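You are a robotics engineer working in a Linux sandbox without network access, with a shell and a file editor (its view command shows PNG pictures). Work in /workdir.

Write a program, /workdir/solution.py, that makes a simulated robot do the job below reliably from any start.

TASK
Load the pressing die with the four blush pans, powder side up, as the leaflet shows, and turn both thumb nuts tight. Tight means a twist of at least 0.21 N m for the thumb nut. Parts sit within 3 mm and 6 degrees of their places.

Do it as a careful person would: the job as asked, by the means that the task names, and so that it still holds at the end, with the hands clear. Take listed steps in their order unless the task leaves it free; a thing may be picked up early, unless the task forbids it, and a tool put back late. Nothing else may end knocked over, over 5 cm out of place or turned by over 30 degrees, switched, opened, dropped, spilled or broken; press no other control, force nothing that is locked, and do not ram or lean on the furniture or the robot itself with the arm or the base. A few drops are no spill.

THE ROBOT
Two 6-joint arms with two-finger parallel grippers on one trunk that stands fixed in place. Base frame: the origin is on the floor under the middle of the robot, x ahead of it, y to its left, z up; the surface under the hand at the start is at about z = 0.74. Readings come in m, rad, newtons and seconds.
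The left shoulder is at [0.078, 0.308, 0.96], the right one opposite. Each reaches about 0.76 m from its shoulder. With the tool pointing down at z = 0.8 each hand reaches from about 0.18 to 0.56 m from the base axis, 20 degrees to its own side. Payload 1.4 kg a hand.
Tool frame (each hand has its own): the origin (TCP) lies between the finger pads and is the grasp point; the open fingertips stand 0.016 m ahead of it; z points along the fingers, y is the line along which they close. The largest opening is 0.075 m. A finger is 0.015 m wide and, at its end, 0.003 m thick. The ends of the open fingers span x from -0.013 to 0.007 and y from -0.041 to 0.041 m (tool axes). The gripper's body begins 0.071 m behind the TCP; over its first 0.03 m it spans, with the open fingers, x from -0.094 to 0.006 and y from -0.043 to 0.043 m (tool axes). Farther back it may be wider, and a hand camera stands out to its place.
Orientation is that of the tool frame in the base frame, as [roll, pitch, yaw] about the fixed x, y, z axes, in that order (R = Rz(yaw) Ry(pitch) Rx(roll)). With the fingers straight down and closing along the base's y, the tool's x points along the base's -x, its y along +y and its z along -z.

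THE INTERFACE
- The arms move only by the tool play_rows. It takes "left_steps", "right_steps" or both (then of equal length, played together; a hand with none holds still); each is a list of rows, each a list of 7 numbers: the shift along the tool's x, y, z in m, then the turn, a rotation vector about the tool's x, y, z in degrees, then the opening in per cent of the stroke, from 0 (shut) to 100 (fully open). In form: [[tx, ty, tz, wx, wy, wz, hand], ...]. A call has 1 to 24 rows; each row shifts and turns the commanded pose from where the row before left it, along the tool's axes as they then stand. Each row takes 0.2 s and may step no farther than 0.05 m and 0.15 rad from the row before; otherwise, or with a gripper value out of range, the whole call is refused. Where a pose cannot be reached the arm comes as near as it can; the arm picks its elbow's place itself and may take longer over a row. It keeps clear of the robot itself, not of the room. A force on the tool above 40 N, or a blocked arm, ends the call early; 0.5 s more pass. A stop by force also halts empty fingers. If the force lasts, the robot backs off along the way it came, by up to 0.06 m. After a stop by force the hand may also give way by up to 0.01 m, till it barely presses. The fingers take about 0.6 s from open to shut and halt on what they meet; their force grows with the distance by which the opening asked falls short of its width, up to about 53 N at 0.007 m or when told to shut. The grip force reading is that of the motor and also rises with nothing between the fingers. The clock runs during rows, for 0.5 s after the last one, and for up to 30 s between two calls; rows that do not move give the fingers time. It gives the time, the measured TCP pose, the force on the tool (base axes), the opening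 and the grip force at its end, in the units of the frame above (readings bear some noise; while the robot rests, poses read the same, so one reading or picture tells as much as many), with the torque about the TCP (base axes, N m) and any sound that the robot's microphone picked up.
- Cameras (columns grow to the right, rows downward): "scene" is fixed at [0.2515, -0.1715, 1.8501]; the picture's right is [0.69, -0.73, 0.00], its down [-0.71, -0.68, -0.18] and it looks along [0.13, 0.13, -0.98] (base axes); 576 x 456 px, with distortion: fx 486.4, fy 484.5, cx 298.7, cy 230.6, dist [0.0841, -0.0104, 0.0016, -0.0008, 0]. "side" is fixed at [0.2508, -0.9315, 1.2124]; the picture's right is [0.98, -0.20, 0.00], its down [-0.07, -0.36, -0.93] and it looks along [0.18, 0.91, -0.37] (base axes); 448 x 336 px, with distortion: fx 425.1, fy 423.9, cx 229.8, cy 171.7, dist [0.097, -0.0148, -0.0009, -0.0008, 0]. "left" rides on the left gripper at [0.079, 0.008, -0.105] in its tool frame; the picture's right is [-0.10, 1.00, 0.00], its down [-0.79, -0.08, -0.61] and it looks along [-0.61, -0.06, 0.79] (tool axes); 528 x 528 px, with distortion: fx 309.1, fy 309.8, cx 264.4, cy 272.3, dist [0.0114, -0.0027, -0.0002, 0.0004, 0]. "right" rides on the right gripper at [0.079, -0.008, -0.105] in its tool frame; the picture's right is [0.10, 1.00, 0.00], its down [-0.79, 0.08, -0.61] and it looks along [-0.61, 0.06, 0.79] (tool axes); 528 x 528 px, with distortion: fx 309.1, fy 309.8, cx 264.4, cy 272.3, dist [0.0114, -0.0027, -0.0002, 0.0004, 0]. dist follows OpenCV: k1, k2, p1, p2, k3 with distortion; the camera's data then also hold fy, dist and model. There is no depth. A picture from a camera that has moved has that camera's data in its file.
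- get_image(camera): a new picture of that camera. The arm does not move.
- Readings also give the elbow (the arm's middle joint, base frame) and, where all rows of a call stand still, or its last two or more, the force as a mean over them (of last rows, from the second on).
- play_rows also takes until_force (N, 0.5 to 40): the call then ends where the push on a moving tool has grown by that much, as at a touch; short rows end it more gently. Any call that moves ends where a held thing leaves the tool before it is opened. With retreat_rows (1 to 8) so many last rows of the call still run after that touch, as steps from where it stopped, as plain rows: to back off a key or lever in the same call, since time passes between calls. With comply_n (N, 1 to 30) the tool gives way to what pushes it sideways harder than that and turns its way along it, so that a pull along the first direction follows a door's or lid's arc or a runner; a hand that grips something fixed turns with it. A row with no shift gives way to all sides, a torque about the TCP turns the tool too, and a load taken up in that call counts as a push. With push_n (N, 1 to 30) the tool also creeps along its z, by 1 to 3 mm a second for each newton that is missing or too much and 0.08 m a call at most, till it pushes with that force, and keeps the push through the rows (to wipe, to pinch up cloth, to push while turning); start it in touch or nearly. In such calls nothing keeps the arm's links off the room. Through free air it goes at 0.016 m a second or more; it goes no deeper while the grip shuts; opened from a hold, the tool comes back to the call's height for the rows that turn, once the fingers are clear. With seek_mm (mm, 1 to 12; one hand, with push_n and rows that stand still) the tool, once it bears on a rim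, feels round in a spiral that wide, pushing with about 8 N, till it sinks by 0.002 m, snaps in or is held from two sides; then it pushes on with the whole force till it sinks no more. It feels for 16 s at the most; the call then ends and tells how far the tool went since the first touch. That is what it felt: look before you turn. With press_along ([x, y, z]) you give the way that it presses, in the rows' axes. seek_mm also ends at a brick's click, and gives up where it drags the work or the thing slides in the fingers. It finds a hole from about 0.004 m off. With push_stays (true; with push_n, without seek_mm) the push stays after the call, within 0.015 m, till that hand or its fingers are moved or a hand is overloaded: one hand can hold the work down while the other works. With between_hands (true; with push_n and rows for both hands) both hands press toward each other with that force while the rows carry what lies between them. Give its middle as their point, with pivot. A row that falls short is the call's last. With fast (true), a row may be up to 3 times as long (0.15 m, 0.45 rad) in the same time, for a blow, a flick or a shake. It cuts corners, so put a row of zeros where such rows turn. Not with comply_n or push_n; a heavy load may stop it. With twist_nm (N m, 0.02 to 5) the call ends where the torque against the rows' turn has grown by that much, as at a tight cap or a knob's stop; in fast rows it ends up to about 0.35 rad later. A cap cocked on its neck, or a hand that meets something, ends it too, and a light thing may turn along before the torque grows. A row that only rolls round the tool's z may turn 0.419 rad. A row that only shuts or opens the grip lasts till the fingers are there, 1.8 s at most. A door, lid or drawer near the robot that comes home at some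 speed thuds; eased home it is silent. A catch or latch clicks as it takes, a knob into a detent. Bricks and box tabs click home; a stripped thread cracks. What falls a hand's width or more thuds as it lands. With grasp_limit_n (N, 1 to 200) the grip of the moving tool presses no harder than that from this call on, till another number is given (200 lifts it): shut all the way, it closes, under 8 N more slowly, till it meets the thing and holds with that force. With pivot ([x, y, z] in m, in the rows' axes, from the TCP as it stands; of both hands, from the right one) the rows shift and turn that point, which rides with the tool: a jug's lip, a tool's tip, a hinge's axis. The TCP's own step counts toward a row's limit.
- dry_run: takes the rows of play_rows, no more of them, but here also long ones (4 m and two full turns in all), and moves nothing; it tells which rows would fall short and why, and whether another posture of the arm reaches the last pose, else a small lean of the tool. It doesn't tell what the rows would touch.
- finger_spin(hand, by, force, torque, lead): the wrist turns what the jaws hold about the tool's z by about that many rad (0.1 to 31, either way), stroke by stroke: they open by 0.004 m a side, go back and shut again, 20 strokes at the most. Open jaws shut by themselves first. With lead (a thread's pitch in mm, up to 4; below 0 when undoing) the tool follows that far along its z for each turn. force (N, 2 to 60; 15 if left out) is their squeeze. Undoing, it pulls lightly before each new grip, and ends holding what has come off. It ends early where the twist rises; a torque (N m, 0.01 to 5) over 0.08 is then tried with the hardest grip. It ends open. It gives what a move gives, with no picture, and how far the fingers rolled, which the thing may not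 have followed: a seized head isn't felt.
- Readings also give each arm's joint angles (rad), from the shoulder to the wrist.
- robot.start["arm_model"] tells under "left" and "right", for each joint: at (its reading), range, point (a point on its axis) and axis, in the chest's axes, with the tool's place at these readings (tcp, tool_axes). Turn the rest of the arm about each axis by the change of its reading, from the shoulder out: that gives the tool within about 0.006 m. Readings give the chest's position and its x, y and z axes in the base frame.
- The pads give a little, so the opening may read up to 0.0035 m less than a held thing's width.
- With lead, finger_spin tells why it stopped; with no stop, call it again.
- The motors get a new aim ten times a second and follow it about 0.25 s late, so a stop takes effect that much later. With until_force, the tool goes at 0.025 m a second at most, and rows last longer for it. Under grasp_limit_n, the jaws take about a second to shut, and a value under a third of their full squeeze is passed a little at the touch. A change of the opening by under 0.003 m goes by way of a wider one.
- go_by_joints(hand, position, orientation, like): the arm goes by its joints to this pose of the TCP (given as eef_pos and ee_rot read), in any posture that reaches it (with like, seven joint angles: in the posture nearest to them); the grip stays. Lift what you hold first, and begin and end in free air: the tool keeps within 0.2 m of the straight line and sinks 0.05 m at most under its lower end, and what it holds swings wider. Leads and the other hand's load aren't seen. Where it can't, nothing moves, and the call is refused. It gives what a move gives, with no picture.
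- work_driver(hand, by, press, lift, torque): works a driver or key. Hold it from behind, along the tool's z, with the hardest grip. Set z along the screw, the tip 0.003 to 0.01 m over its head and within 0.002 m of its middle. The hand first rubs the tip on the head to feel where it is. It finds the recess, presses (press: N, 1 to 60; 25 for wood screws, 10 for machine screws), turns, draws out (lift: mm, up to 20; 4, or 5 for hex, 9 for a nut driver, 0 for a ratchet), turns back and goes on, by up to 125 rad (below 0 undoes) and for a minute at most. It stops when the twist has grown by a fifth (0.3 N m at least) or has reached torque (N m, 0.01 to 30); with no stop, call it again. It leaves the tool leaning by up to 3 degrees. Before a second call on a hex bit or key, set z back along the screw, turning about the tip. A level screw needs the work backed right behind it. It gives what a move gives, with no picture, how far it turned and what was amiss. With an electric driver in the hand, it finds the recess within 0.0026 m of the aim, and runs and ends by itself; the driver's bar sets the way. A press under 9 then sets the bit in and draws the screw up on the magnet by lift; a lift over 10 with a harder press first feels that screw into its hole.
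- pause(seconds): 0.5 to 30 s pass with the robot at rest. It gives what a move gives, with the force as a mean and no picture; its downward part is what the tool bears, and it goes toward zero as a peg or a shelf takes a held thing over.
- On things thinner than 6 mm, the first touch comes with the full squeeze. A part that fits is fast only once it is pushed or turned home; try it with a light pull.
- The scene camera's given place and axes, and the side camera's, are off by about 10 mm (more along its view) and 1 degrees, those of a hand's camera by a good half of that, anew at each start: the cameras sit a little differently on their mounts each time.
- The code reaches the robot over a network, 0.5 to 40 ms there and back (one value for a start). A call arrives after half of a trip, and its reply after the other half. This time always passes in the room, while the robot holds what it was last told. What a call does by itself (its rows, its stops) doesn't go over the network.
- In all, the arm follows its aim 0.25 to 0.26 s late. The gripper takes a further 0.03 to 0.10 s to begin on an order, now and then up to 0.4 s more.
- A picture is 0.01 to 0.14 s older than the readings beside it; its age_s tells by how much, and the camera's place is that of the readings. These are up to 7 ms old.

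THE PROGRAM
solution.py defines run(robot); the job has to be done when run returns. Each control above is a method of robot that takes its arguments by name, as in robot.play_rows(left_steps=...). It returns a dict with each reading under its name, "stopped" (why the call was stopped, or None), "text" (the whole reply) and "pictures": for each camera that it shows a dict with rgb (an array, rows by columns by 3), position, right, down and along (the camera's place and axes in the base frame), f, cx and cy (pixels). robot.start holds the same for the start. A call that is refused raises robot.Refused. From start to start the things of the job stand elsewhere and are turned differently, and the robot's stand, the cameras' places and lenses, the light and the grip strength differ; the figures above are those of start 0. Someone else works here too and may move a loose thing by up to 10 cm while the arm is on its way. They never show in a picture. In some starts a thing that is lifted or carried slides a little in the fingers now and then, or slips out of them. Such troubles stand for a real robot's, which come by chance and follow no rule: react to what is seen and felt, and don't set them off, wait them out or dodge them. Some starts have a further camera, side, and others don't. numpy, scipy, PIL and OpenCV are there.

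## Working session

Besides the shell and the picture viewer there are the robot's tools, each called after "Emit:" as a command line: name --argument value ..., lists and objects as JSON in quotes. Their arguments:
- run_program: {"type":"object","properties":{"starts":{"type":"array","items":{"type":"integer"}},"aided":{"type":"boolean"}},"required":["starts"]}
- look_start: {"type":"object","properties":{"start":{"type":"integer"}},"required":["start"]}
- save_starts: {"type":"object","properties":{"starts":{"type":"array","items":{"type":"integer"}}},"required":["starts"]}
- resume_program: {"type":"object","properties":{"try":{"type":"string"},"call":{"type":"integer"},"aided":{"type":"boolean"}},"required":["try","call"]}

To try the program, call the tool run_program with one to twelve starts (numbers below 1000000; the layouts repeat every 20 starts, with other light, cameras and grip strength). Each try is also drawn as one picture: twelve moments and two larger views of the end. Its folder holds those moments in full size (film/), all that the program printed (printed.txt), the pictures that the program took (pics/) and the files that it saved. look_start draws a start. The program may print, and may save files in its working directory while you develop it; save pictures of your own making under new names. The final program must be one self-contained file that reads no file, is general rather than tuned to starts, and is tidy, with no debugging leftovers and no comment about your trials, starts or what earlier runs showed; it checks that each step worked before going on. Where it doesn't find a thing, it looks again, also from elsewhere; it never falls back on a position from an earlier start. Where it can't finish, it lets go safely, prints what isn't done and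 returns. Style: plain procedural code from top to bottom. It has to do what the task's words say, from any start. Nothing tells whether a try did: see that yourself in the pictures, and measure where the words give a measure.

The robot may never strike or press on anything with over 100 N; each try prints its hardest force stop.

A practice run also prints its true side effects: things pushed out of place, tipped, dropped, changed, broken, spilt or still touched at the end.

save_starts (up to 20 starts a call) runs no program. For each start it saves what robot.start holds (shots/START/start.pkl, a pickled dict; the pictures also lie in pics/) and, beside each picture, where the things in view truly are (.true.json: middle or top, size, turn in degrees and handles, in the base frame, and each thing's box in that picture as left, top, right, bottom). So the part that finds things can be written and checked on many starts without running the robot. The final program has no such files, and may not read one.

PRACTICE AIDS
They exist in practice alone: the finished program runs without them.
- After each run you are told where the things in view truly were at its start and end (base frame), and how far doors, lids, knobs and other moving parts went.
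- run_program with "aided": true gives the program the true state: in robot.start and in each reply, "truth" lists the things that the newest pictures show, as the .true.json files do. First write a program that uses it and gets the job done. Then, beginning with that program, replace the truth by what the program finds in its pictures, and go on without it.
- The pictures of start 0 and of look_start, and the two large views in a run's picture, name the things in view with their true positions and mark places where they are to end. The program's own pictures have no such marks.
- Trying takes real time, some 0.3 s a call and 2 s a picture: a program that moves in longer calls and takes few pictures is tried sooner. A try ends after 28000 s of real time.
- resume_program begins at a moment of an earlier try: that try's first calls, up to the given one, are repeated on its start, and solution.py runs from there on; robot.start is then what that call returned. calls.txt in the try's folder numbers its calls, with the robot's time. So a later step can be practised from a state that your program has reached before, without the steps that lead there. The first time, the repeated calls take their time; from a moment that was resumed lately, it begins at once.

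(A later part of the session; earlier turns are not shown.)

```bash
cd /workdir && cat src/45_search.py
```

```text
# ---------------------------------------------------------------- searching a picture

# Ranges of warmth (red over blue), pinkness and brightness, as logarithms against the grey of the board.
COLOURS = {
    "board": ((-0.2, 0.19), (-0.14, 0.14), (-0.6, 0.45)),
    "arm": ((-9, 9), (-9, 9), (-9, -0.65)),
    "tray": ((-9, 0.3), (-9, 0.3), (-9, -0.5)),
    "nest plate": ((-0.15, 0.2), (-0.12, 0.12), (0.2, 9)),
    "guide plate": ((-9, -0.35), (-9, 9), (-9, 9)),
    "pressure bar": ((0.5, 9), (0.6, 9), (-9, 9)),
    "blush pan": ((0.12, 0.75), (0.14, 0.58), (-0.7, 9)),
    "brass punch": ((0.6, 9), (-9, 0.13), (-1.2, 9)),
    "thrust collar": ((0.06, 0.27), (-0.12, 0.06), (-0.45, 9)),
    "thumb nut": ((-0.25, 0.45), (-0.2, 0.2), (-9, -0.42)),
}
TURNS, MARGIN = 8, 48
UPENDED = np.diag([1.0, -1.0, -1.0, 1.0])


def colour_map(world, shot, rgb, kind):
    """How much each pixel looks like a kind of part, from 0 to 1."""
    r, g, b = cv2.split(np.log((rgb + 6) / world["grey"].get(shot["name"], np.float32([137, 135, 130]))))
    fit = 1.0
    for value, (low, high), soft in zip((r - b, r - g + 0.56 * (b - g), g), COLOURS[kind], (0.08, 0.08, 0.2)):
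        fit = fit * np.clip(0.5 + np.minimum(value - low, high - value) / soft, 0, 1)
    if kind == "brass punch":
        fit = np.maximum(fit, (g > 0.38) & (g - b > 0.12) & (r - g < 0.5 * (g - b)))
    return fit


def edge_maps(rgb):
    """For each direction, where the picture has an edge across it."""
    gx, gy = cv2.Sobel(rgb, -1, 1, 0) / 4, cv2.Sobel(rgb, -1, 0, 1) / 4
    xx, xy, yy = [np.einsum("ijk,ijk->ij", a, b) for a, b in ((gx, gx), (gx, gy), (gy, gy))]
    power = xx + yy + 1e-3
    clear = power / (cv2.dilate(power, np.ones((3, 3))) + 16 ** 2)
    maps = []
    for a in np.arange(TURNS) * np.pi / TURNS:
        c, s = float(np.cos(a)), float(np.sin(a))
        m = clear * np.square(np.square((c * c * xx + 2 * c * s * xy + s * s * yy) / power))
        maps.append(2 * (cv2.GaussianBlur(m, (0, 0), 0.8) - cv2.blur(m, (13, 13))))
    return maps


def evidence(world, shot, shrink):
    """Edge and colour maps of the shrunk picture, with an empty margin."""
    if shrink not in shot["maps"]:
        height, width = np.array(shot["robot"].shape) // shrink
        rgb = cv2.resize(shot["rgb"][:height * shrink, :width * shrink], (width, height), interpolation=cv2.INTER_AREA)
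        colours = [cv2.GaussianBlur(colour_map(world, shot, rgb, kind), (0, 0), 0.7) - 0.5 for kind in COLOURS]
        free = shot["robot"][shrink // 2::shrink, shrink // 2::shrink][:height, :width] > 8
        shot["maps"][shrink] = np.pad(np.float32(edge_maps(rgb) + colours) * free, ((0, 0), (MARGIN, MARGIN), (MARGIN, MARGIN)))
    return shot["maps"][shrink]


def pattern(shot, kind, T, edges):
    """What a body should look like, in its own axes: point, tangent, weight and colour (-1 for an edge)."""
    view = unit(apply(inverse(T), place(shot["camera"])[:3, 3]))
    weights = edges[:, 6] * np.linalg.norm(np.cross(edges[:, 3:6], view), axis=1)
    rows = [np.column_stack([edges[:, :6], weights / max(weights.sum(), 1e-9), -np.ones(len(edges))])]
    if kind in SMALL_PARTS:
        points = SURFACE[kind][SURFACE[kind][:, 2] > (0.004 if kind == "blush pan" else -1)]
        middle, first = np.array([0, 0, 0.005 if kind == "blush pan" else 0]), unit(np.cross(view, [0.01, 0, 1]))
        ways = np.array([np.cos(a) * first + np.sin(a) * np.cross(view, first) for a in np.arange(20) * np.pi / 10])
        rim = points[np.argmax(points @ ways.T, 0)] - middle
        inside, around = middle + np.vstack([0.55 * rim, 0.8 * rim]), middle + rim + 0.004 * ways
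    elif kind == "arm":
        inward = np.sign(-edges[::2, :1] * edges[::2, 1:2]) * [0, 0.002, 0]
        inside, around = edges[::2, :3] + inward, edges[::2, :3] - inward
    elif kind in COLOURS:
        solid = SHAPES[kind][0]
        rim = slab(solid["half"], solid["z"], rims=(0, 1), gap=solid["half"].sum() / 12)["rim"]
        out = np.cross(rim[:, 3:6], UP) / np.linalg.norm(rim[:, 3:6], axis=1)[:, None] * solid["half"].min()
        inside, around = rim[:, :3] - 0.16 * out, rim[:, :3] + 0.16 * out + 0.006 * out / solid["half"].min() - [0, 0, 0.006]
    else:
        return rows[0]
    shown = np.clip(4 * view[2], 0, 1) if kind == "blush pan" else 1.0
    for points, sign in ((inside, shown), (around, -shown)):
        rows.append(np.hstack([points, np.tile([0, 0, 0, sign / len(points), list(COLOURS).index(kind)], (len(points), 1))]))
    return np.vstack(rows)


def slide(world, shot, rows, M, shrink, reach):
    """Best score of a pattern within so many pixels of where the pose M (in the camera's axes) puts it, and its pixels there."""
    maps, reach = evidence(world, shot, shrink), min(int(round(reach / shrink)), MARGIN // 2)
    pixels, _, normal, _ = edge_pixels(shot["lens"], M, rows)
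    layer = np.where(rows[:, 7] < 0, np.round(np.arctan2(normal[:, 1], normal[:, 0]) * TURNS / np.pi) % TURNS, TURNS + rows[:, 7]).astype(int)
    corner = np.round((pixels + 0.5) / shrink - 0.5).astype(int) + MARGIN - reach
    windows = np.lib.stride_tricks.sliding_window_view(maps, (2 * reach + 1,) * 2, (1, 2))
    ok = (corner >= 0).all(1) & (corner < windows.shape[2:0:-1]).all(1) & (apply(M, rows[:, :3])[:, 2] > 0.03)
    scores = np.tensordot(np.float32(rows[ok, 6]), windows[layer[ok], corner[ok, 1], corner[ok, 0]], 1)
    row, column = np.unravel_index(np.argmax(scores), scores.shape)
    return float(scores[row, column]), shrink * np.array([column - reach, row - reach])


def likeness(world, shot, thing, T, reach=0.0):
    """Score of a thing at this pose, or within so many metres of it in the picture, from what isn't hidden of it."""
    M, rows = inverse(place(shot["camera"])) @ T, pattern(shot, thing["kind"], T, own_edges(shot, thing["kind"], T))
    seen = in_sight(world, shot, apply(T, rows[:, :3]), [thing, world["board"]])
    if seen.sum() < 14:
        return 0.0
    shown = max(np.average(seen, weights=np.abs(rows[:, 6])), 0.4) ** (1.0 if thing["kind"] == "tray" else 0.5)
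    return slide(world, shot, rows[seen], M, 1, reach * shot["lens"][0] / np.linalg.norm(M[:3, 3]))[0] / shown


def twist_for_shift(shot, rows, M, shift, prior):
    """The likeliest twist that moves a pattern by these pixels."""
    pixels = project(shot["lens"], apply(M, rows[:, :3]))
    near = np.argsort(np.linalg.norm(pixels - shot["lens"][2:4], axis=1))[:max(len(rows) // 2, 10)]
    rates = pixel_rates(shot["lens"], M, rows[near, :3]).reshape(-1, 6)
    return prior @ np.linalg.solve(np.eye(6) + rates.T @ rates @ prior / len(near), rates.T @ np.tile(shift, len(near)) / len(near))


def lock_on(world, shot, bodies, tries=150):
    """Move a rigid group of bodies onto its image, from as far off as the filter allows."""
    C, T = place(shot["camera"]), place(bodies[0])
    patterns, edges = [], []
    for body in bodies:
        D = inverse(T) @ place(body)
        own = finger_edges(body["gap"]) if body["kind"] == "arm" else own_edges(shot, body["kind"], place(body))[::1 + (len(bodies) > 1)]
        for rows, pile in ((pattern(shot, body["kind"], place(body), own), patterns), (own, edges)):
            pile.append(np.hstack([apply(D, rows[:, :3]), rows[:, 3:6] @ D[:3, :3].T, rows[:, 6:]]))
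    rows, edges = np.vstack(patterns), np.vstack(edges)
    local = apply(inverse(C) @ T, rows[:, :3])
    rows = rows[np.abs(local[:, :2]).max(1) < local[:, 2]]
    if len(rows) < 14:
        return False
    G = relative_sensitivity(world, bodies[:1], shot["camera"])
    prior = G @ world["P"] @ G.T + 1e-10 * np.eye(6)
    rates = pixel_rates(shot["lens"], inverse(C) @ T, rows[:, :3])
    spread = np.median(np.sqrt(np.einsum("mij,jk,mik->m", rates, prior, rates)))
    poses, scale = [T], 1.0
    information = np.linalg.inv(prior + np.diag([0.002] * 3 + [0.004] * 3) ** 2)

    def oddness(guess):
        twist = twist_of(inverse(T) @ guess)
        return twist @ information @ twist

    while True:
        shrink, tried = int(np.clip(round(spread * scale / 7), 1, 6)), []
        for k, twist in enumerate(world["random"].multivariate_normal(np.zeros(6), prior * scale ** 2, tries)):
            guess = poses[k % len(poses)] @ twisted(twist * (k >= len(poses)))
            score, shift = slide(world, shot, rows, inverse(C) @ guess, shrink, 3 * spread * scale)
            guess = guess @ twisted(twist_for_shift(shot, rows, inverse(C) @ guess, shift, prior))
            tried.append((score - 0.004 * oddness(guess), guess))
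        poses = [guess for _, guess in sorted(tried, key=lambda entry: -entry[0])[:6]]
        scale *= 0.5
        if spread * scale < 3.5 and scale < 0.5:
            break
    fits = []
    for guess in poses:
        moving = world["things"] if bodies[0]["kind"] == "board" else bodies
        shown = edges if bodies[0]["kind"] == "arm" else edges[in_sight(world, shot, apply(guess, edges[:, :3]), moving)]
        if len(shown) >= 14:
            twists, _, _, shares = fit_edges(shot, [(shown, guess)], prior / 4, (6, 4, 2.5))
            guess = guess @ twisted(twists[0])
            fits.append((slide(world, shot, rows, inverse(C) @ guess, 1, 0)[0] - 0.002 * oddness(guess), shares[0], guess))
    _, share, best = max(fits, key=lambda fit: fit[0], default=(0, 0, T))
    for _ in range(3 if share > 0.45 else 0):
        G = relative_sensitivity(world, bodies[:1], shot["camera"])
        miss = twist_of(inverse(place(bodies[0])) @ place(shot["camera"]) @ inverse(C) @ best)
        nudge(world, world["P"] @ G.T @ np.linalg.solve(G @ world["P"] @ G.T + 1e-8 * np.eye(6), miss))
    return share > 0.45


def find_again(world, shot, bodies, **options):
    """Lock on to bodies and measure them; if that fails, everything stays as it was."""
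    before = [(body, body["T"], body.get("errors")) for body in world["bodies"]]
    if lock_on(world, shot, bodies) and measure(world, shot, bodies, **options):
        return True
    for body, T, errors in before:
        body.update(T=T, errors=errors)
    return False


def learn_grey(world, shot):
    """Take the board's colour as this camera's grey."""
    points = apply(place(world["board"]), corners(np.linspace(-0.13, 0.13, 14), np.linspace(-0.29, 0.29, 30), [0.001]))
    points = points[in_sight(world, shot, points)]
    if len(points) > 40:
        pixels = project(shot["lens"], apply(inverse(place(shot["camera"])), points))
        world["grey"][shot["name"]] = np.median(sample(shot["rgb"], pixels), 0) + 6
        shot["maps"] = {}


def on_sight_line(shot, point, z):
    eye = place(shot["camera"])[:3, 3]
    return eye + (point - eye) * (z - eye[2]) / min(point[2] - eye[2], -1e-3)


def spots(world, shot, kind, count):
    """The places where the picture, seen from above, has a patch like this kind of part; for a plate also its direction."""
    step, half = 0.002, HALF[kind]
    xs, ys = np.arange(0.15, 0.9, step), np.arange(-0.66, 0.66, step)
    points = np.stack(np.broadcast_arrays(xs[:, None], ys, TABLE + 0.008 + 1.5 * half[2] + 0.01 * (kind in PLATES)), -1)
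    local = apply(inverse(place(shot["camera"])), points)
    pixels = project(shot["lens"], local)
    seen = (local[..., 2] > 0.03) & (sample(np.pad(shot["robot"][1:-1, 1:-1], 1), pixels) > 8)
    seen &= (np.linalg.norm(local, axis=-1) < 0.5) | (shot["name"] not in HANDS) | (kind not in SMALL_PARTS)
    for share in (0, 0.1, 0.25, 0.5):
        seen &= before_leaflet(world, points + share * (place(shot["camera"])[:3, 3] - points)) > 0
    rgb = sample(cv2.GaussianBlur(shot["rgb"], (0, 0), 0.6), pixels)
    colour = np.float32(np.where(seen, colour_map(world, shot, rgb, kind), 0.4 * (kind == "tray")))
    span = np.arange(-int(1.6 * half.max() / step) - 2, int(1.6 * half.max() / step) + 3) * step
    xy = np.stack(np.meshgrid(span, span, indexing="ij"), -1)
    yaws, scores = [0.0] if kind in SMALL_PARTS else np.arange(0, np.pi, 10 * DEG), []
    for yaw in yaws:
        off = outside_flat(SHAPES[kind][0], xy @ turn(UP * yaw)[:2, :2], kind != "thumb nut")
        inside, around = np.float32(off < -0.001), np.float32((off > 0.001) & (off < 0.009))
        scores.append(cv2.filter2D(colour, -1, inside / inside.sum() - around / around.sum()))
    if kind in SMALL_PARTS:
        ring = np.exp(-(off / 0.0015) ** 2)
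        layer = np.round(np.arctan2(xy[..., 0], xy[..., 1]) * TURNS / np.pi) % TURNS
        parts = [cv2.filter2D(m * seen, -1, np.float32(ring * (layer == k) / ring[layer == k].sum())) for k, m in enumerate(edge_maps(rgb))]
        scores[0] = scores[0] + np.sort(parts, 0)[:5].mean(0)
    score, found = np.max(scores, 0), []
    for _ in range(count):
        i, j = np.unravel_index(np.argmax(score), score.shape)
        if score[i, j] < 0.22:
            break
        found.append((points[i, j], yaws[np.argmax([s[i, j] for s in scores])]))
        cv2.circle(score, (int(j), int(i)), int(1.6 * half[0] / step), 0, -1)
    return found


def resting_poses(world, shot, thing, point, yaw):
    """The ways a thing seen at this point can lie."""
    kind, half = thing["kind"], HALF[thing["kind"]]
    if kind not in SMALL_PARTS:
        ground = at_rest(world, thing, pose(point, turn(UP * yaw)))[2, 3]
        return [pose(on_sight_line(shot, point, ground + lift), turn(UP * (yaw + a * DEG)))
                for lift in ((0, 0.008) if kind in PLATES else (0,)) for a in np.arange(-7.5, 8, 1.5)]
    ring = np.array([[np.cos(a), np.sin(a)] for a in np.arange(12) * np.pi / 6])
    heights = np.round(ground_height(world, point[:2] + np.vstack([0.01 * ring, 0.03 * ring]), [thing]), 3)
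    levels = np.unique(heights)
    ways = [(0, 0, level) for level in levels] + [(180, 0, level) for level in levels if kind != "thrust collar"]
    ways += [(90, a, level) for level in levels for a in range(0, 180 if kind == "thrust collar" else 360, 20)]
    ways += [(tilt, a, level) for level in levels[:-1] for tilt in (18, 32, 48, 62) for a in range(0, 360, 30)
             if heights[12 + a // 30] <= level < heights[12 + (a // 30 + 6) % 12]]
    poses = []
    for tilt, toward, level in ways:
        R = turn(UP * toward * DEG) @ turn([0, tilt * DEG, 0])
        poses.append(pose(on_sight_line(shot, point, level - (SURFACE[kind] @ R[2]).min()), R))
    return poses


def usualness(world, thing, T):
    """Bonus for a pose: plates mostly lie on their rails; small parts stand upright, or stay as they were seen, with the same end up."""
    if thing["kind"] not in SMALL_PARTS:
        return 0.12 * (T[2, 3] - at_rest(world, thing, T)[2, 3] > 0.004)
    alike = T[:3, 2] @ place(thing)[:3, 2] if thing["known"] and apart(T, place(thing))[0] < 0.012 else 0.0
    return 0.12 - thing["lead"] * (alike < 0) if abs(alike) > 0.9 else 0.12 * (T[2, 2] > 0.99)


def polish(world, shot, thing, T, reach):
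    """Fit a resting pose to the picture; gives its score and the pose."""
    share = 0.0
    for _ in range(2):
        edges = visible_edges(world, shot, thing, T)
        if len(edges) >= 14:
            (twist,), _, _, (share,) = fit_edges(shot, [(edges, T)], resting_spread(thing["kind"], T), (reach,))
            T = T @ twisted(twist)
    score = likeness(world, shot, thing, T) + usualness(world, thing, T)
    if thing["kind"] in SMALL_PARTS:
        sunk = [at_rest(world, thing, shifted(T, d))[2, 3] - T[2, 3] for d in corners((-0.003, 0.003), (-0.003, 0.003), [0])]
        score += 0.4 * (share - 0.75) - 30 * np.clip(max(min(sunk), -max(sunk)) - 0.002, 0, 0.008)
    return score, T


def recognise(world, shot, thing, point, yaw=0.0, expected=()):
    """Score and pose of the resting thing that best explains the picture around a point, and its lead over the other way up."""
    kind, C = thing["kind"], place(shot["camera"])
    per_metre = shot["lens"][0] / np.linalg.norm(point - C[:3, 3])
    shrink, tried = int(np.clip(round(0.0011 * per_metre), 1, 3)), []
    for T in resting_poses(world, shot, thing, point, yaw):
        rows = pattern(shot, kind, T, own_edges(shot, kind, T))
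        score, shift = slide(world, shot, rows, inverse(C) @ T, shrink, 0.012 * per_metre)
        way = C[:3, :3] @ sight_lines(shot["lens"], project(shot["lens"], apply(inverse(C), T[:3, 3])) + shift)[0]
        T = pose(on_sight_line(shot, C[:3, 3] + way, T[2, 3]), T[:3, :3])
        tried.append((score + usualness(world, thing, T), T))
    poses = [T for _, T in sorted(tried, key=lambda entry: -entry[0])[:8]] + list(expected)
    ends = [max((polish(world, shot, thing, T, 1.5 + shrink) for T in poses), key=lambda entry: entry[0])]
    if kind in SMALL_PARTS and kind != "thrust collar":
        ends.append(polish(world, shot, thing, ends[0][1] @ UPENDED, 1.5 + shrink))
    return *max(ends, key=lambda entry: entry[0]), min(abs(ends[0][0] - ends[-1][0]), 0.25)


def resting_spread(kind, T):
    """Covariance of a resting thing's twist: it keeps its height, and its tilt unless it leans on something."""
    level = abs(T[2, 2]) > 0.99
    tilt = 0.003 if level else 0.02 if abs(T[2, 2]) < 0.1 else 0.15
    spread = np.array([0.004, 0.004, 0.004 if kind in PLATES else 0.0005 if level else 0.001, tilt, tilt, 0.03 if level else 0.15])
    R = block_diag(T[:3, :3], T[:3, :3])
    return R.T @ np.diag(spread ** 2) @ R


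def adopt(world, shot, thing, score, T, lead):
    """Enter a recognised thing in the filter."""
    set_body(world, thing, T, np.zeros(6), seen_from=world["board"])
    sharp = shot["lens"][0] / np.linalg.norm(T[:3, 3] - place(shot["camera"])[:3, 3])
    thing.update(score=score, sharpness=sharp, lead=lead * min(sharp / 1200, 1))
    world["P"][thing["slot"], thing["slot"]] += resting_spread(thing["kind"], T)
    measure(world, shot, [thing], (2.5,), 0.3)


def free_spot(world, point, thing):
    """Whether no other known part accounts for this point."""
    return all(outside(SHAPES[other["kind"]][0], apply(inverse(place(other)), point)) > 0.004
               for other in world["things"] if other["known"] and other is not thing and other["kind"] in SMALL_PARTS)


def score_needed(world, kind, T):
    """The plates' holes, the die and the label look somewhat like small parts, so a find there has to be a plain one."""
    on_label = outside_flat(SHAPES["board"][1], apply(inverse(place(world["board"])), T[:3, 3])[:2]) < 0.003
    around = T[:2, 3] + corners((-0.006, 0.006), (-0.006, 0.006), [0])[:, :2]
    return 1.35 if kind in SMALL_PARTS and (on_label or ground_height(world, around).max() > BOARD_TOP + 0.003) else 0.95


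def find_missing(world, shot, kinds):
    """Look through a whole picture for the things of these kinds that are missing, or were seen only faintly."""
    for kind in kinds:
        open_ones = [thing for thing in world["things"] if thing["kind"] == kind and not (thing["known"] and thing["score"] > 1.2)]
        if open_ones:
            open_ones.sort(key=lambda thing: -thing["score"] if thing["known"] else 0)
            places = spots(world, shot, kind, 2 * SMALL_PARTS.get(kind, 0) + 4)
            found = [recognise(world, shot, open_ones[-1], point, yaw) for point, yaw in places if free_spot(world, point, open_ones[-1])]
            for score, T, lead in sorted(found, key=lambda entry: -entry[0]):
                if open_ones and score > 0.95 and score > score_needed(world, kind, T) and free_spot(world, T[:3, 3], open_ones[-1]):
                    thing = open_ones.pop()
                    if not thing["known"] or score > thing["score"]:
                        print("found", kind, round(score, 2), (T[:3, 3] * 1000).round(), T[:3, 2].round(2))  #dbg
                        adopt(world, shot, thing, score, T, lead)


def find_board(world, shot):
    """Find the board anywhere in front of the robot, with the die on its middle."""
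    board, die = world["board"], world["die"]
    set_body(world, board, pose([0.5, 0.0, BOARD_TOP]), [0.06, 0.12, 1e-4, 1e-4, 1e-4, 0.08])
    set_body(world, die, place(board) @ pose([-0.005, 0, 0]), [0.002, 0.002, 1e-4, 1e-4, 1e-4, 0.015], seen_from=board)
    found = find_again(world, shot, [board, die], enough=0.4)
    board["known"] = die["known"] = found
    if found:
        learn_grey(world, shot)
    return found
```

```bash
cd /workdir && cat src/60_grasp.py src/65_handle.py
```

```text
# ---------------------------------------------------------------- choosing grasps
# A grasp is a dict: "G" is the tool's pose in the thing's own axes as it lies, and "held" once it is gripped;
# "width" is what lies between the pads, "gap" the opening on the way there.

PAD = np.array([-0.0015, 0.0, 0.011])
TIP_CORNERS = np.array([[0.0051, 0.0, 0.0166], [-0.006, 0.0, 0.0166]])
# How far down a part the fingertips reach, from its middle.
TIP_LEVEL = {"blush pan": -0.001, "brass punch": -0.001, "thrust collar": -0.0028, "thumb nut": -0.005}


def pad_at(point, R):
    return pose(np.array(point) - R @ PAD, R)


def round_grasp(kind, heading, lean, short=0.0):
    """Across a round part, this much short of its middle."""
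    R = tool_axes(heading, lean)
    end = np.sign(np.cos(lean)) * (abs(np.cos(lean)) > 0.45)
    height = end * (TIP_LEVEL[kind] + min(short, 0.001) - np.min(end * (TIP_CORNERS - PAD) @ R[2]))
    return pad_at([-short * np.cos(heading), -short * np.sin(heading), height], R)


def round_grasps(thing):
    """A part at arm's length gets a finer choice: also short of its middle, or askew so that it swivels as the fingers shut."""
    kind, T, grasps = thing["kind"], place(thing), []
    out = min(((T[:3, 3] - arm_root(hand)) * [1, 1, 0] for hand in HANDS), key=np.linalg.norm)
    far = np.linalg.norm(out) > 0.63
    spin = inverse(T) @ spun_toward(T, out if abs(T[2, 2]) > 0.99 else -UP)
    for lean in range(-180, 180, 2 if far or T[2, 2] < -0.9 else 6):
        for heading in range(0, 360, 15):
            ahead = (T @ spin)[:3, :3] @ tool_axes(heading * DEG, lean * DEG)[:, 2]
            if ahead[2] < -0.5 and (ahead @ unit(out) > 0.4 or not far):
                grasps += [{"held": spin @ round_grasp(kind, heading * DEG, lean * DEG, short), "width": 2 * HALF[kind][0], "like": (lean, short),
                            "cost": min(abs(lean - 15) / 18, 1.8) + 700 * short} for short in ((0.0, 0.002, 0.004) if far else (0.0,))]
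        if kind != "blush pan" and abs(T[2, 2]) < 0.3:
            grasps += [{"held": spin @ pad_at([0, 0, 0], tool_axes(lean * DEG, 0, side * np.pi / 2)), "width": 2 * HALF[kind][2], "like": side,
                        "cost": 2.5} for side in (1, -1)]
    return [dict(grasp, G=pose(R=turn(T[2, :3] * skew * DEG)) @ grasp["held"], cost=grasp["cost"] + abs(skew) / 8,
                 gap=grasp["width"] + 0.013 + 0.0004 * abs(skew))
            for grasp in grasps for skew in ((0, -10, 10, -20, 20) if far and abs(T[2, 2]) < 0.95 else (0,))]


def plate_grasps(thing):
    """Across the plate's width; the thin nest plate also by the web between two pockets."""
    half, thin, grasps = HALF[thing["kind"]], thing["kind"] == "nest plate", []
    for lean, heading in itertools.product(range(-24, 50, 6), (0, 180)):
        if thin and lean >= 0:
            R = tool_axes(heading * DEG, lean * DEG)
            height = 0.0003 - half[2] - np.min((TIP_CORNERS - PAD) @ R[2])
            grasps += [{"G": pad_at([0, y, height], R), "width": 0.0114, "cost": abs(lean - 21) / 30 + 20 * abs(y)} for y in (-0.042, 0.0, 0.042)]
        for y, bank, z in itertools.product(np.arange(-4, 5) * 0.019, (-27, -21, -15, -8, 0, 8, 15, 21, 27), (0.001, 0.0035, 0.006)):
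            if z < half[2]:
                grasps.append({"G": pad_at([0, y, z], tool_axes((heading + 90) * DEG, lean * DEG, bank * DEG)),
                               "width": 2 * (half[0] * np.cos(bank * DEG) + half[2] * abs(np.sin(bank * DEG))),
                               "cost": 2 * thin + abs(lean - 21) / 30 + 25 * abs(y) + abs(bank) / 25 + 100 * z})
    return [dict(grasp, held=grasp["G"], gap=grasp["width"] + 0.013, like=k) for k, grasp in enumerate(grasps)]


def hover(T, share=1.0):
    return shifted(T, share * (0.025 * UP - 0.022 * T[:3, 2]))


def grip_room(world, T, gap, without, berth=0.007):
    """How much room the open gripper has at a pose; its housing has to keep a wider berth than its fingers."""
    points = gripper_points(round(gap, 3))
    tips = points[:, 2] > -0.02
    return min(room(world, apply(T, points[tips]), without), room(world, apply(T, points[~tips]), without) - berth)


def strain(arm, poses, margin=0.0):
    """Cost of how near these poses come to the end of the arm's range; None if one comes nearer than the margin."""
    least = 1.0
    for T in poses:
        q, spare = readings_for(arm, T)
        least = min(least, spare)
        if least < margin:
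            return None
    return 0.008 / max(least, 0.004) + 400 * max(0.004 - least, 0) + 0.15 * abs(q[5])


def turns_of(kind):
    return [pose(R=turn(UP * yaw)) for yaw in np.arange(0, 360, 10 if kind in SMALL_PARTS else 180) * DEG]


def way_in(world, hand, thing, G, width, seat, margin):
    """Cost and pose of the thing for the best way to put it on its seat as it is held; None if there is none."""
    drop = POST_TOP + BOARD_TOP + 0.015 - seat[2, 3] if SHAPES[thing["kind"]][0]["holes"] else 0.025
    ways = []
    for spin in turns_of(thing["kind"]) if G[2, 2] < -0.6 and -0.73 + 30 * margin < G[2, 0] < 0.1 else ():
        cost = strain(world[hand], [shifted(seat @ spin @ G, UP * drop), seat @ spin @ G], margin)
        if cost is not None:
            eye = apply(inverse(place(world["die"])) @ seat @ spin @ G, world["cameras"][hand]["T"][:3, 3])
            rim = apply(inverse(place(world["die"])) @ seat, SHAPES[thing["kind"]][0]["rim"][:, :3])
            hidden = np.any([hidden_by(post, rim, eye, 0.001) for post in SHAPES["die"][3:]], 0)
            ways.append((cost + 3 * hidden.mean(), seat @ spin))
    beneath = [other for other in world["things"] if other is thing or other["kind"] == "die" or other["parent"] is world["die"] and other["kind"] in PLATES]
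    best = None
    for cost, T in sorted(ways, key=lambda way: way[0]):
        if best is None or cost < best[0]:
            free = grip_room(world, T @ G, width + 0.004, beneath)
            lift, gap = (0.0, width - 0.004) if thing["kind"] == "guide plate" else (0.004, width + 0.004)
            if free > margin - 0.001 and grip_room(world, shifted(T @ G, lift * UP), gap, [thing]) > margin:
                cost += 250 * max(0.005 - free, 0)
                best = (cost, T) if best is None or cost < best[0] else best
    return best


def open_places(world, thing):
    """Level, empty places where a thing can be put down to be gripped anew."""
    size = HALF[thing["kind"]][0]
    found = []
    for x, y, _ in apply(place(world["board"]), corners(np.arange(-0.25, 0.03, 0.02), np.arange(-0.28, 0.29, 0.02), [0])):
        around = np.array([x, y]) + corners((-1, 0, 1), (-1, 0, 1), [0])[:, :2] * (size + 0.025)
        ground = ground_height(world, around, [thing])
        if np.ptp(ground) < 0.002 and ground[0] < BOARD_TOP + 0.003:
            free = room(world, np.column_stack([around, ground + 0.005]), [thing], floor=False)
            found.append((np.hypot(x - 0.36, y) - 3 * free + (free < 0.005), np.array([x, y, ground[0]])))
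    places = []
    for _, point in sorted(found, key=lambda entry: entry[0]):
        if all(np.linalg.norm(point - other) > 0.07 for other in places):
            places.append(point)
    return places[:7]


def way_down(world, hand, thing, G, width, places):
    """Cost and pose of the thing for the best way to put it down, upright if that can be; None if there is none."""
    kind, arm = thing["kind"], world[hand]
    facing = inverse(spun_toward(pose(), np.cross(G[:3, 1], UP) + 1e-3 * G[:3, 2]))
    attitudes = [(0, 0, 3)]
    if kind in SMALL_PARTS:
        attitudes += [(0, side * tilt, 3 + tilt / 12) for tilt in (10, 20) for side in (1, -1)]
        attitudes += [(0, 90, 7), (0, -90, 7)] + [(90, 0, 7), (-90, 0, 7)] * (kind != "blush pan") + [(0, 180, 16)]
    for roll, pitch, price in attitudes:
        R = turn(np.array([roll, pitch, 0]) * DEG) @ facing[:3, :3]
        if R[2] @ G[:3, 2] > -0.55:
            continue
        ways = []
        for (rank, point), yaw in itertools.product(enumerate(places), np.arange(0, 360, 30) * DEG):
            out = point - arm_root(hand)
            T = pose(point - UP * (SURFACE[kind] @ R[2]).min(), turn(UP * (yaw + np.arctan2(out[1], out[0]))) @ R)
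            cost = strain(arm, [T @ G, hover(T @ G)]) if np.hypot(*out[:2]) < 0.53 else None
            if cost is not None:
                ways.append((price + cost + 0.2 * rank + (price == 7) * (1 + unit(out[:2]) @ T[:2, 2]), T))
        for cost, T in sorted(ways, key=lambda way: way[0])[:12]:
            if grip_room(world, T @ G, width + 0.012, [thing], 0.004) > 0.0005 and room(world, apply(T, SURFACE[kind]), [thing], False) > 0.008:
                return cost, at_rest(world, thing, T)
    return None


def line_of_sight(world, hand, P):
    """Points between the hand's camera, shortly before the pose P, and what it is to grip there."""
    return np.linspace(apply(hover(P, 0.4), world["cameras"][hand]["T"][:3, 3]), apply(P, PAD), 20)[:16] - 0.004 * UP


def neighbours(world, hand, P, gap, others):
    """How far other parts are from the gripper on its way to the pose P, or from its camera's line of sight."""
    points = np.vstack([apply(hover(P, share), gripper_points(round(gap, 3))) for share in (0, 0.5)] + [line_of_sight(world, hand, P)])
    points = points[points[:, 2] < P[2, 3] + 0.04]
    return np.array([outside(SHAPES[other["kind"]][0], apply(inverse(place(other)), points)).min() for other in others])


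def plan_grasp(world, thing, seat):
    """The cheapest grasp that puts the thing on its seat, if it has one, or else brings it to a free place; None if there is none.

    The grasp also names the small parts that are "in the way" and have to go first."""
    T, options, known, places = place(thing), [], {}, None
    others = [other for other in lying_about(world, [thing]) if other["kind"] in SMALL_PARTS and other["parent"] is None
              and apart(T, place(other))[0] < 0.22]
    for grasp, hand in itertools.product(round_grasps(thing) if thing["kind"] in SMALL_PARTS else plate_grasps(thing), HANDS):
        P = T @ grasp["G"]
        cost = strain(world[hand], [P, hover(P)], -0.0045) if P[2, 2] < -0.5 and joints_for(hand, P)[1] > -0.03 else None
        if cost is not None:
            tried = sum(h == hand and apart(P, F)[0] < 0.01 and apart(P, F)[1] < 0.3 for h, F in world["failed grasps"])
            options.append((grasp["cost"] + cost + 2 * abs(P[2, 1]) + tried + 0.5 * (hand != world["working"]), hand, grasp))
    best = (np.inf, None)
    for direct, (cost, hand, grasp) in itertools.product((True, False)[seat is None:], sorted(options, key=lambda option: option[0])):
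        like, P, gap = (direct, hand, grasp["like"]), T @ grasp["G"], grasp["gap"]
        if cost + known.get(like, 0.2 if direct else 3.2) >= best[0]:
            continue
        if min(grip_room(world, P, gap, [thing] + others, 0.002) + 0.0005, grip_room(world, hover(P, 0.5), gap, [thing] + others) - 0.002) < 0:
            continue
        near = neighbours(world, hand, P, gap, others)
        free = min([*near, room(world, apply(P, gripper_points(round(gap, 3))), [thing] + others, False)])
        cost += 300 * np.clip(0.007 - free, 0, 0.007) + 3 * np.sum(near < 0.001) - 500 * min(grip_room(world, P, gap, [thing] + others), 0)
        cost += 2 * (room(world, line_of_sight(world, hand, P), [thing] + others, False) < 0 and thing["kind"] in SMALL_PARTS)
        if like not in known:
            if direct:
                way = way_in(world, hand, thing, grasp["held"], grasp["width"], seat_pose(world, seat), 0.0005)
            else:
                places = open_places(world, thing) if places is None else places
                way = way_down(world, hand, thing, grasp["held"], grasp["width"], places)
            known[like] = np.inf if way is None else way[0]
        if cost + known[like] < best[0]:
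            best = (cost + known[like], {**grasp, "hand": hand, "in the way": [other for other, d in zip(others, near) if d < 0.001]})
            best[1]["cost"] = best[0]  #dbg
    return best[1]


# ---------------------------------------------------------------- picking up and letting go

SQUEEZE = {"blush pan": 30.0}
SLIDE = {kind: np.array([0.001] * 3 + ([0.03, 0.03, 0.0] if kind in SMALL_PARTS else [0.015, 0.04, 0.015])) for kind in SHAPES}


def other_hand(hand):
    return HANDS[hand == "left"]


def work_with(world, hand):
    world["working"] = hand
    return park(world, other_hand(hand))


def holding(world, hand):
    arm = world[hand]
    if arm["load"] is not None and arm["gap"] < 0.6 * arm["width"]:
        lose(world, hand)
    return arm["load"] is not None


def lose(world, hand):
    """The hand's load is gone, nobody knows where."""
    arm = world[hand]
    print("The", arm["load"]["kind"], "slipped from the fingers.")
    attach(world, arm["load"], None)
    world["failed grasps"].append((hand, arm["gripped"]))
    arm["load"]["known"], arm["load"] = False, None


def approach(world, thing, seat):
    """Bring a hand over a thing, following it if it lies elsewhere; gives the grasp, or None."""
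    grasp = plan_grasp(world, thing, seat)
    for _ in range(4):
        if grasp is None or grasp["in the way"]:
            return grasp
        hand, before = grasp["hand"], place(thing)
        print("pick", thing["kind"], hand, before[:3, 3].round(3), hl(before @ grasp["G"]), "cost %.1f" % grasp["cost"])  #dbg
        work_with(world, hand)
        set_opening(world, hand, max(grasp["gap"], 0.045) if thing["kind"] in SMALL_PARTS else grasp["gap"])
        if not travel(world, hand, hover(before @ grasp["G"])):
            world["failed grasps"].append((hand, before @ grasp["G"]))
            return None
        shot = look(world, hand, [thing])
        there = review(world, shot, thing)
        take_stock(world, shot)
        if not there:
            return None
        if apart(before, place(thing))[0] < 0.003 and apart(before, place(thing))[1] < 0.06:
            return grasp
        grasp = plan_grasp(world, thing, seat)
        if grasp is not None and grasp["hand"] == hand and np.less(apart(world[hand]["T"], hover(place(thing) @ grasp["G"])), (0.01, 0.2)).all():
            return grasp
    return None


def pick_up(world, thing, grasp):
    """Grip a thing from its hover and lift it a little; False if the hand doesn't hold it then."""
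    hand = grasp["hand"]
    arm = world[hand]
    set_opening(world, hand, grasp["gap"])
    float_to(world, hand, hover(place(thing) @ grasp["G"], 0.4))
    shot = look(world, hand, [thing])
    if not measure(world, shot, [thing], (5, 3), 0.45):
        world["failed grasps"].append((hand, place(thing) @ grasp["G"]))
        review(world, shot, thing)
        return False
    T = place(thing) @ grasp["G"]
    stretched = readings_for(arm, T)[1] < 0.004
    glide(world, hand, T, 0.003 if stretched else 0.005, hold=3 * stretched)
    if not stretched or arm["T"][2, 3] > T[2, 3] + 0.001:
        settle(world, hand, T)
    open_to(world, hand, 0.0, grasp_limit_n=SQUEEZE.get(thing["kind"], 200.0))
    print("gripped gap %.1f of %.1f" % (arm["gap"] * 1000, grasp["width"] * 1000), "off", ((arm["T"] - T)[:3, 3] * 1000).round(1), arm["force"])  #dbg
    if not -0.006 < arm["gap"] - grasp["width"] < 0.004:
        world["failed grasps"].append((hand, T))
        open_to(world, hand, grasp["gap"])
        float_to(world, hand, hover(T))
        review(world, look(world, hand, [thing]), thing)
        return False
    attach(world, thing, arm)
    thing["T"] = shifted(thing["T"], [0, -apply(thing["T"] @ grasp["G"], PAD)[1], 0]) @ grasp["G"] @ inverse(grasp["held"])
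    loosen(world, thing, 0.5 * SLIDE[thing["kind"]])
    arm.update(load=thing, width=grasp["width"], gripped=T)
    glide(world, hand, shifted(T, 0.012 * UP), 0.004)
    float_to(world, hand, hover(T))
    return see_load(world, hand)


def see_load(world, hand):
    """Measure how the load lies in the fingers, where it may have slid; False if it is gone."""
    load = world[hand]["load"]
    if not holding(world, hand):
        return False
    before = load["T"]  #dbg
    shot, slide_by, slot = look(world, hand), SLIDE[load["kind"]], load["slot"]
    off, share = misfit(world, shot, load, place(load), slide_by)
    if share > 0.5 and off < 3:
        loosen(world, load, slide_by * np.clip(0.5 * off - 0.3, 0.1, 1))
        measure(world, shot, [load], enough=0.4)
    else:
        P, along_pads = world["P"], adjoint(inverse(load["T"]) @ pose(PAD)) * [0.001, 0, 0.001, 0, 0.06, 0]
        for size in (1.5, 4, 8):
            world["P"] = P.copy()
            world["P"][slot, slot] += np.diag(slide_by ** 2) + size ** 2 * along_pads @ along_pads.T
            if find_again(world, shot, [load], enough=max(0.5, min(share, 0.7) - 0.05)):
                break
        else:
            world["P"] = P
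    print(" load off %.1f share %.2f" % (off, share), load["match"], mm(twist_of(load["T"] @ inverse(before))), "gap %.1f" % (world[hand]["gap"] * 1000))  #dbg
    return holding(world, hand)


def let_go(world, hand, more=0.012):
    arm = world[hand]
    if arm["load"] is not None:
        attach(world, arm["load"], None)
        arm["load"] = None
    open_to(world, hand, arm["gap"] + more, grasp_limit_n=200.0)
```

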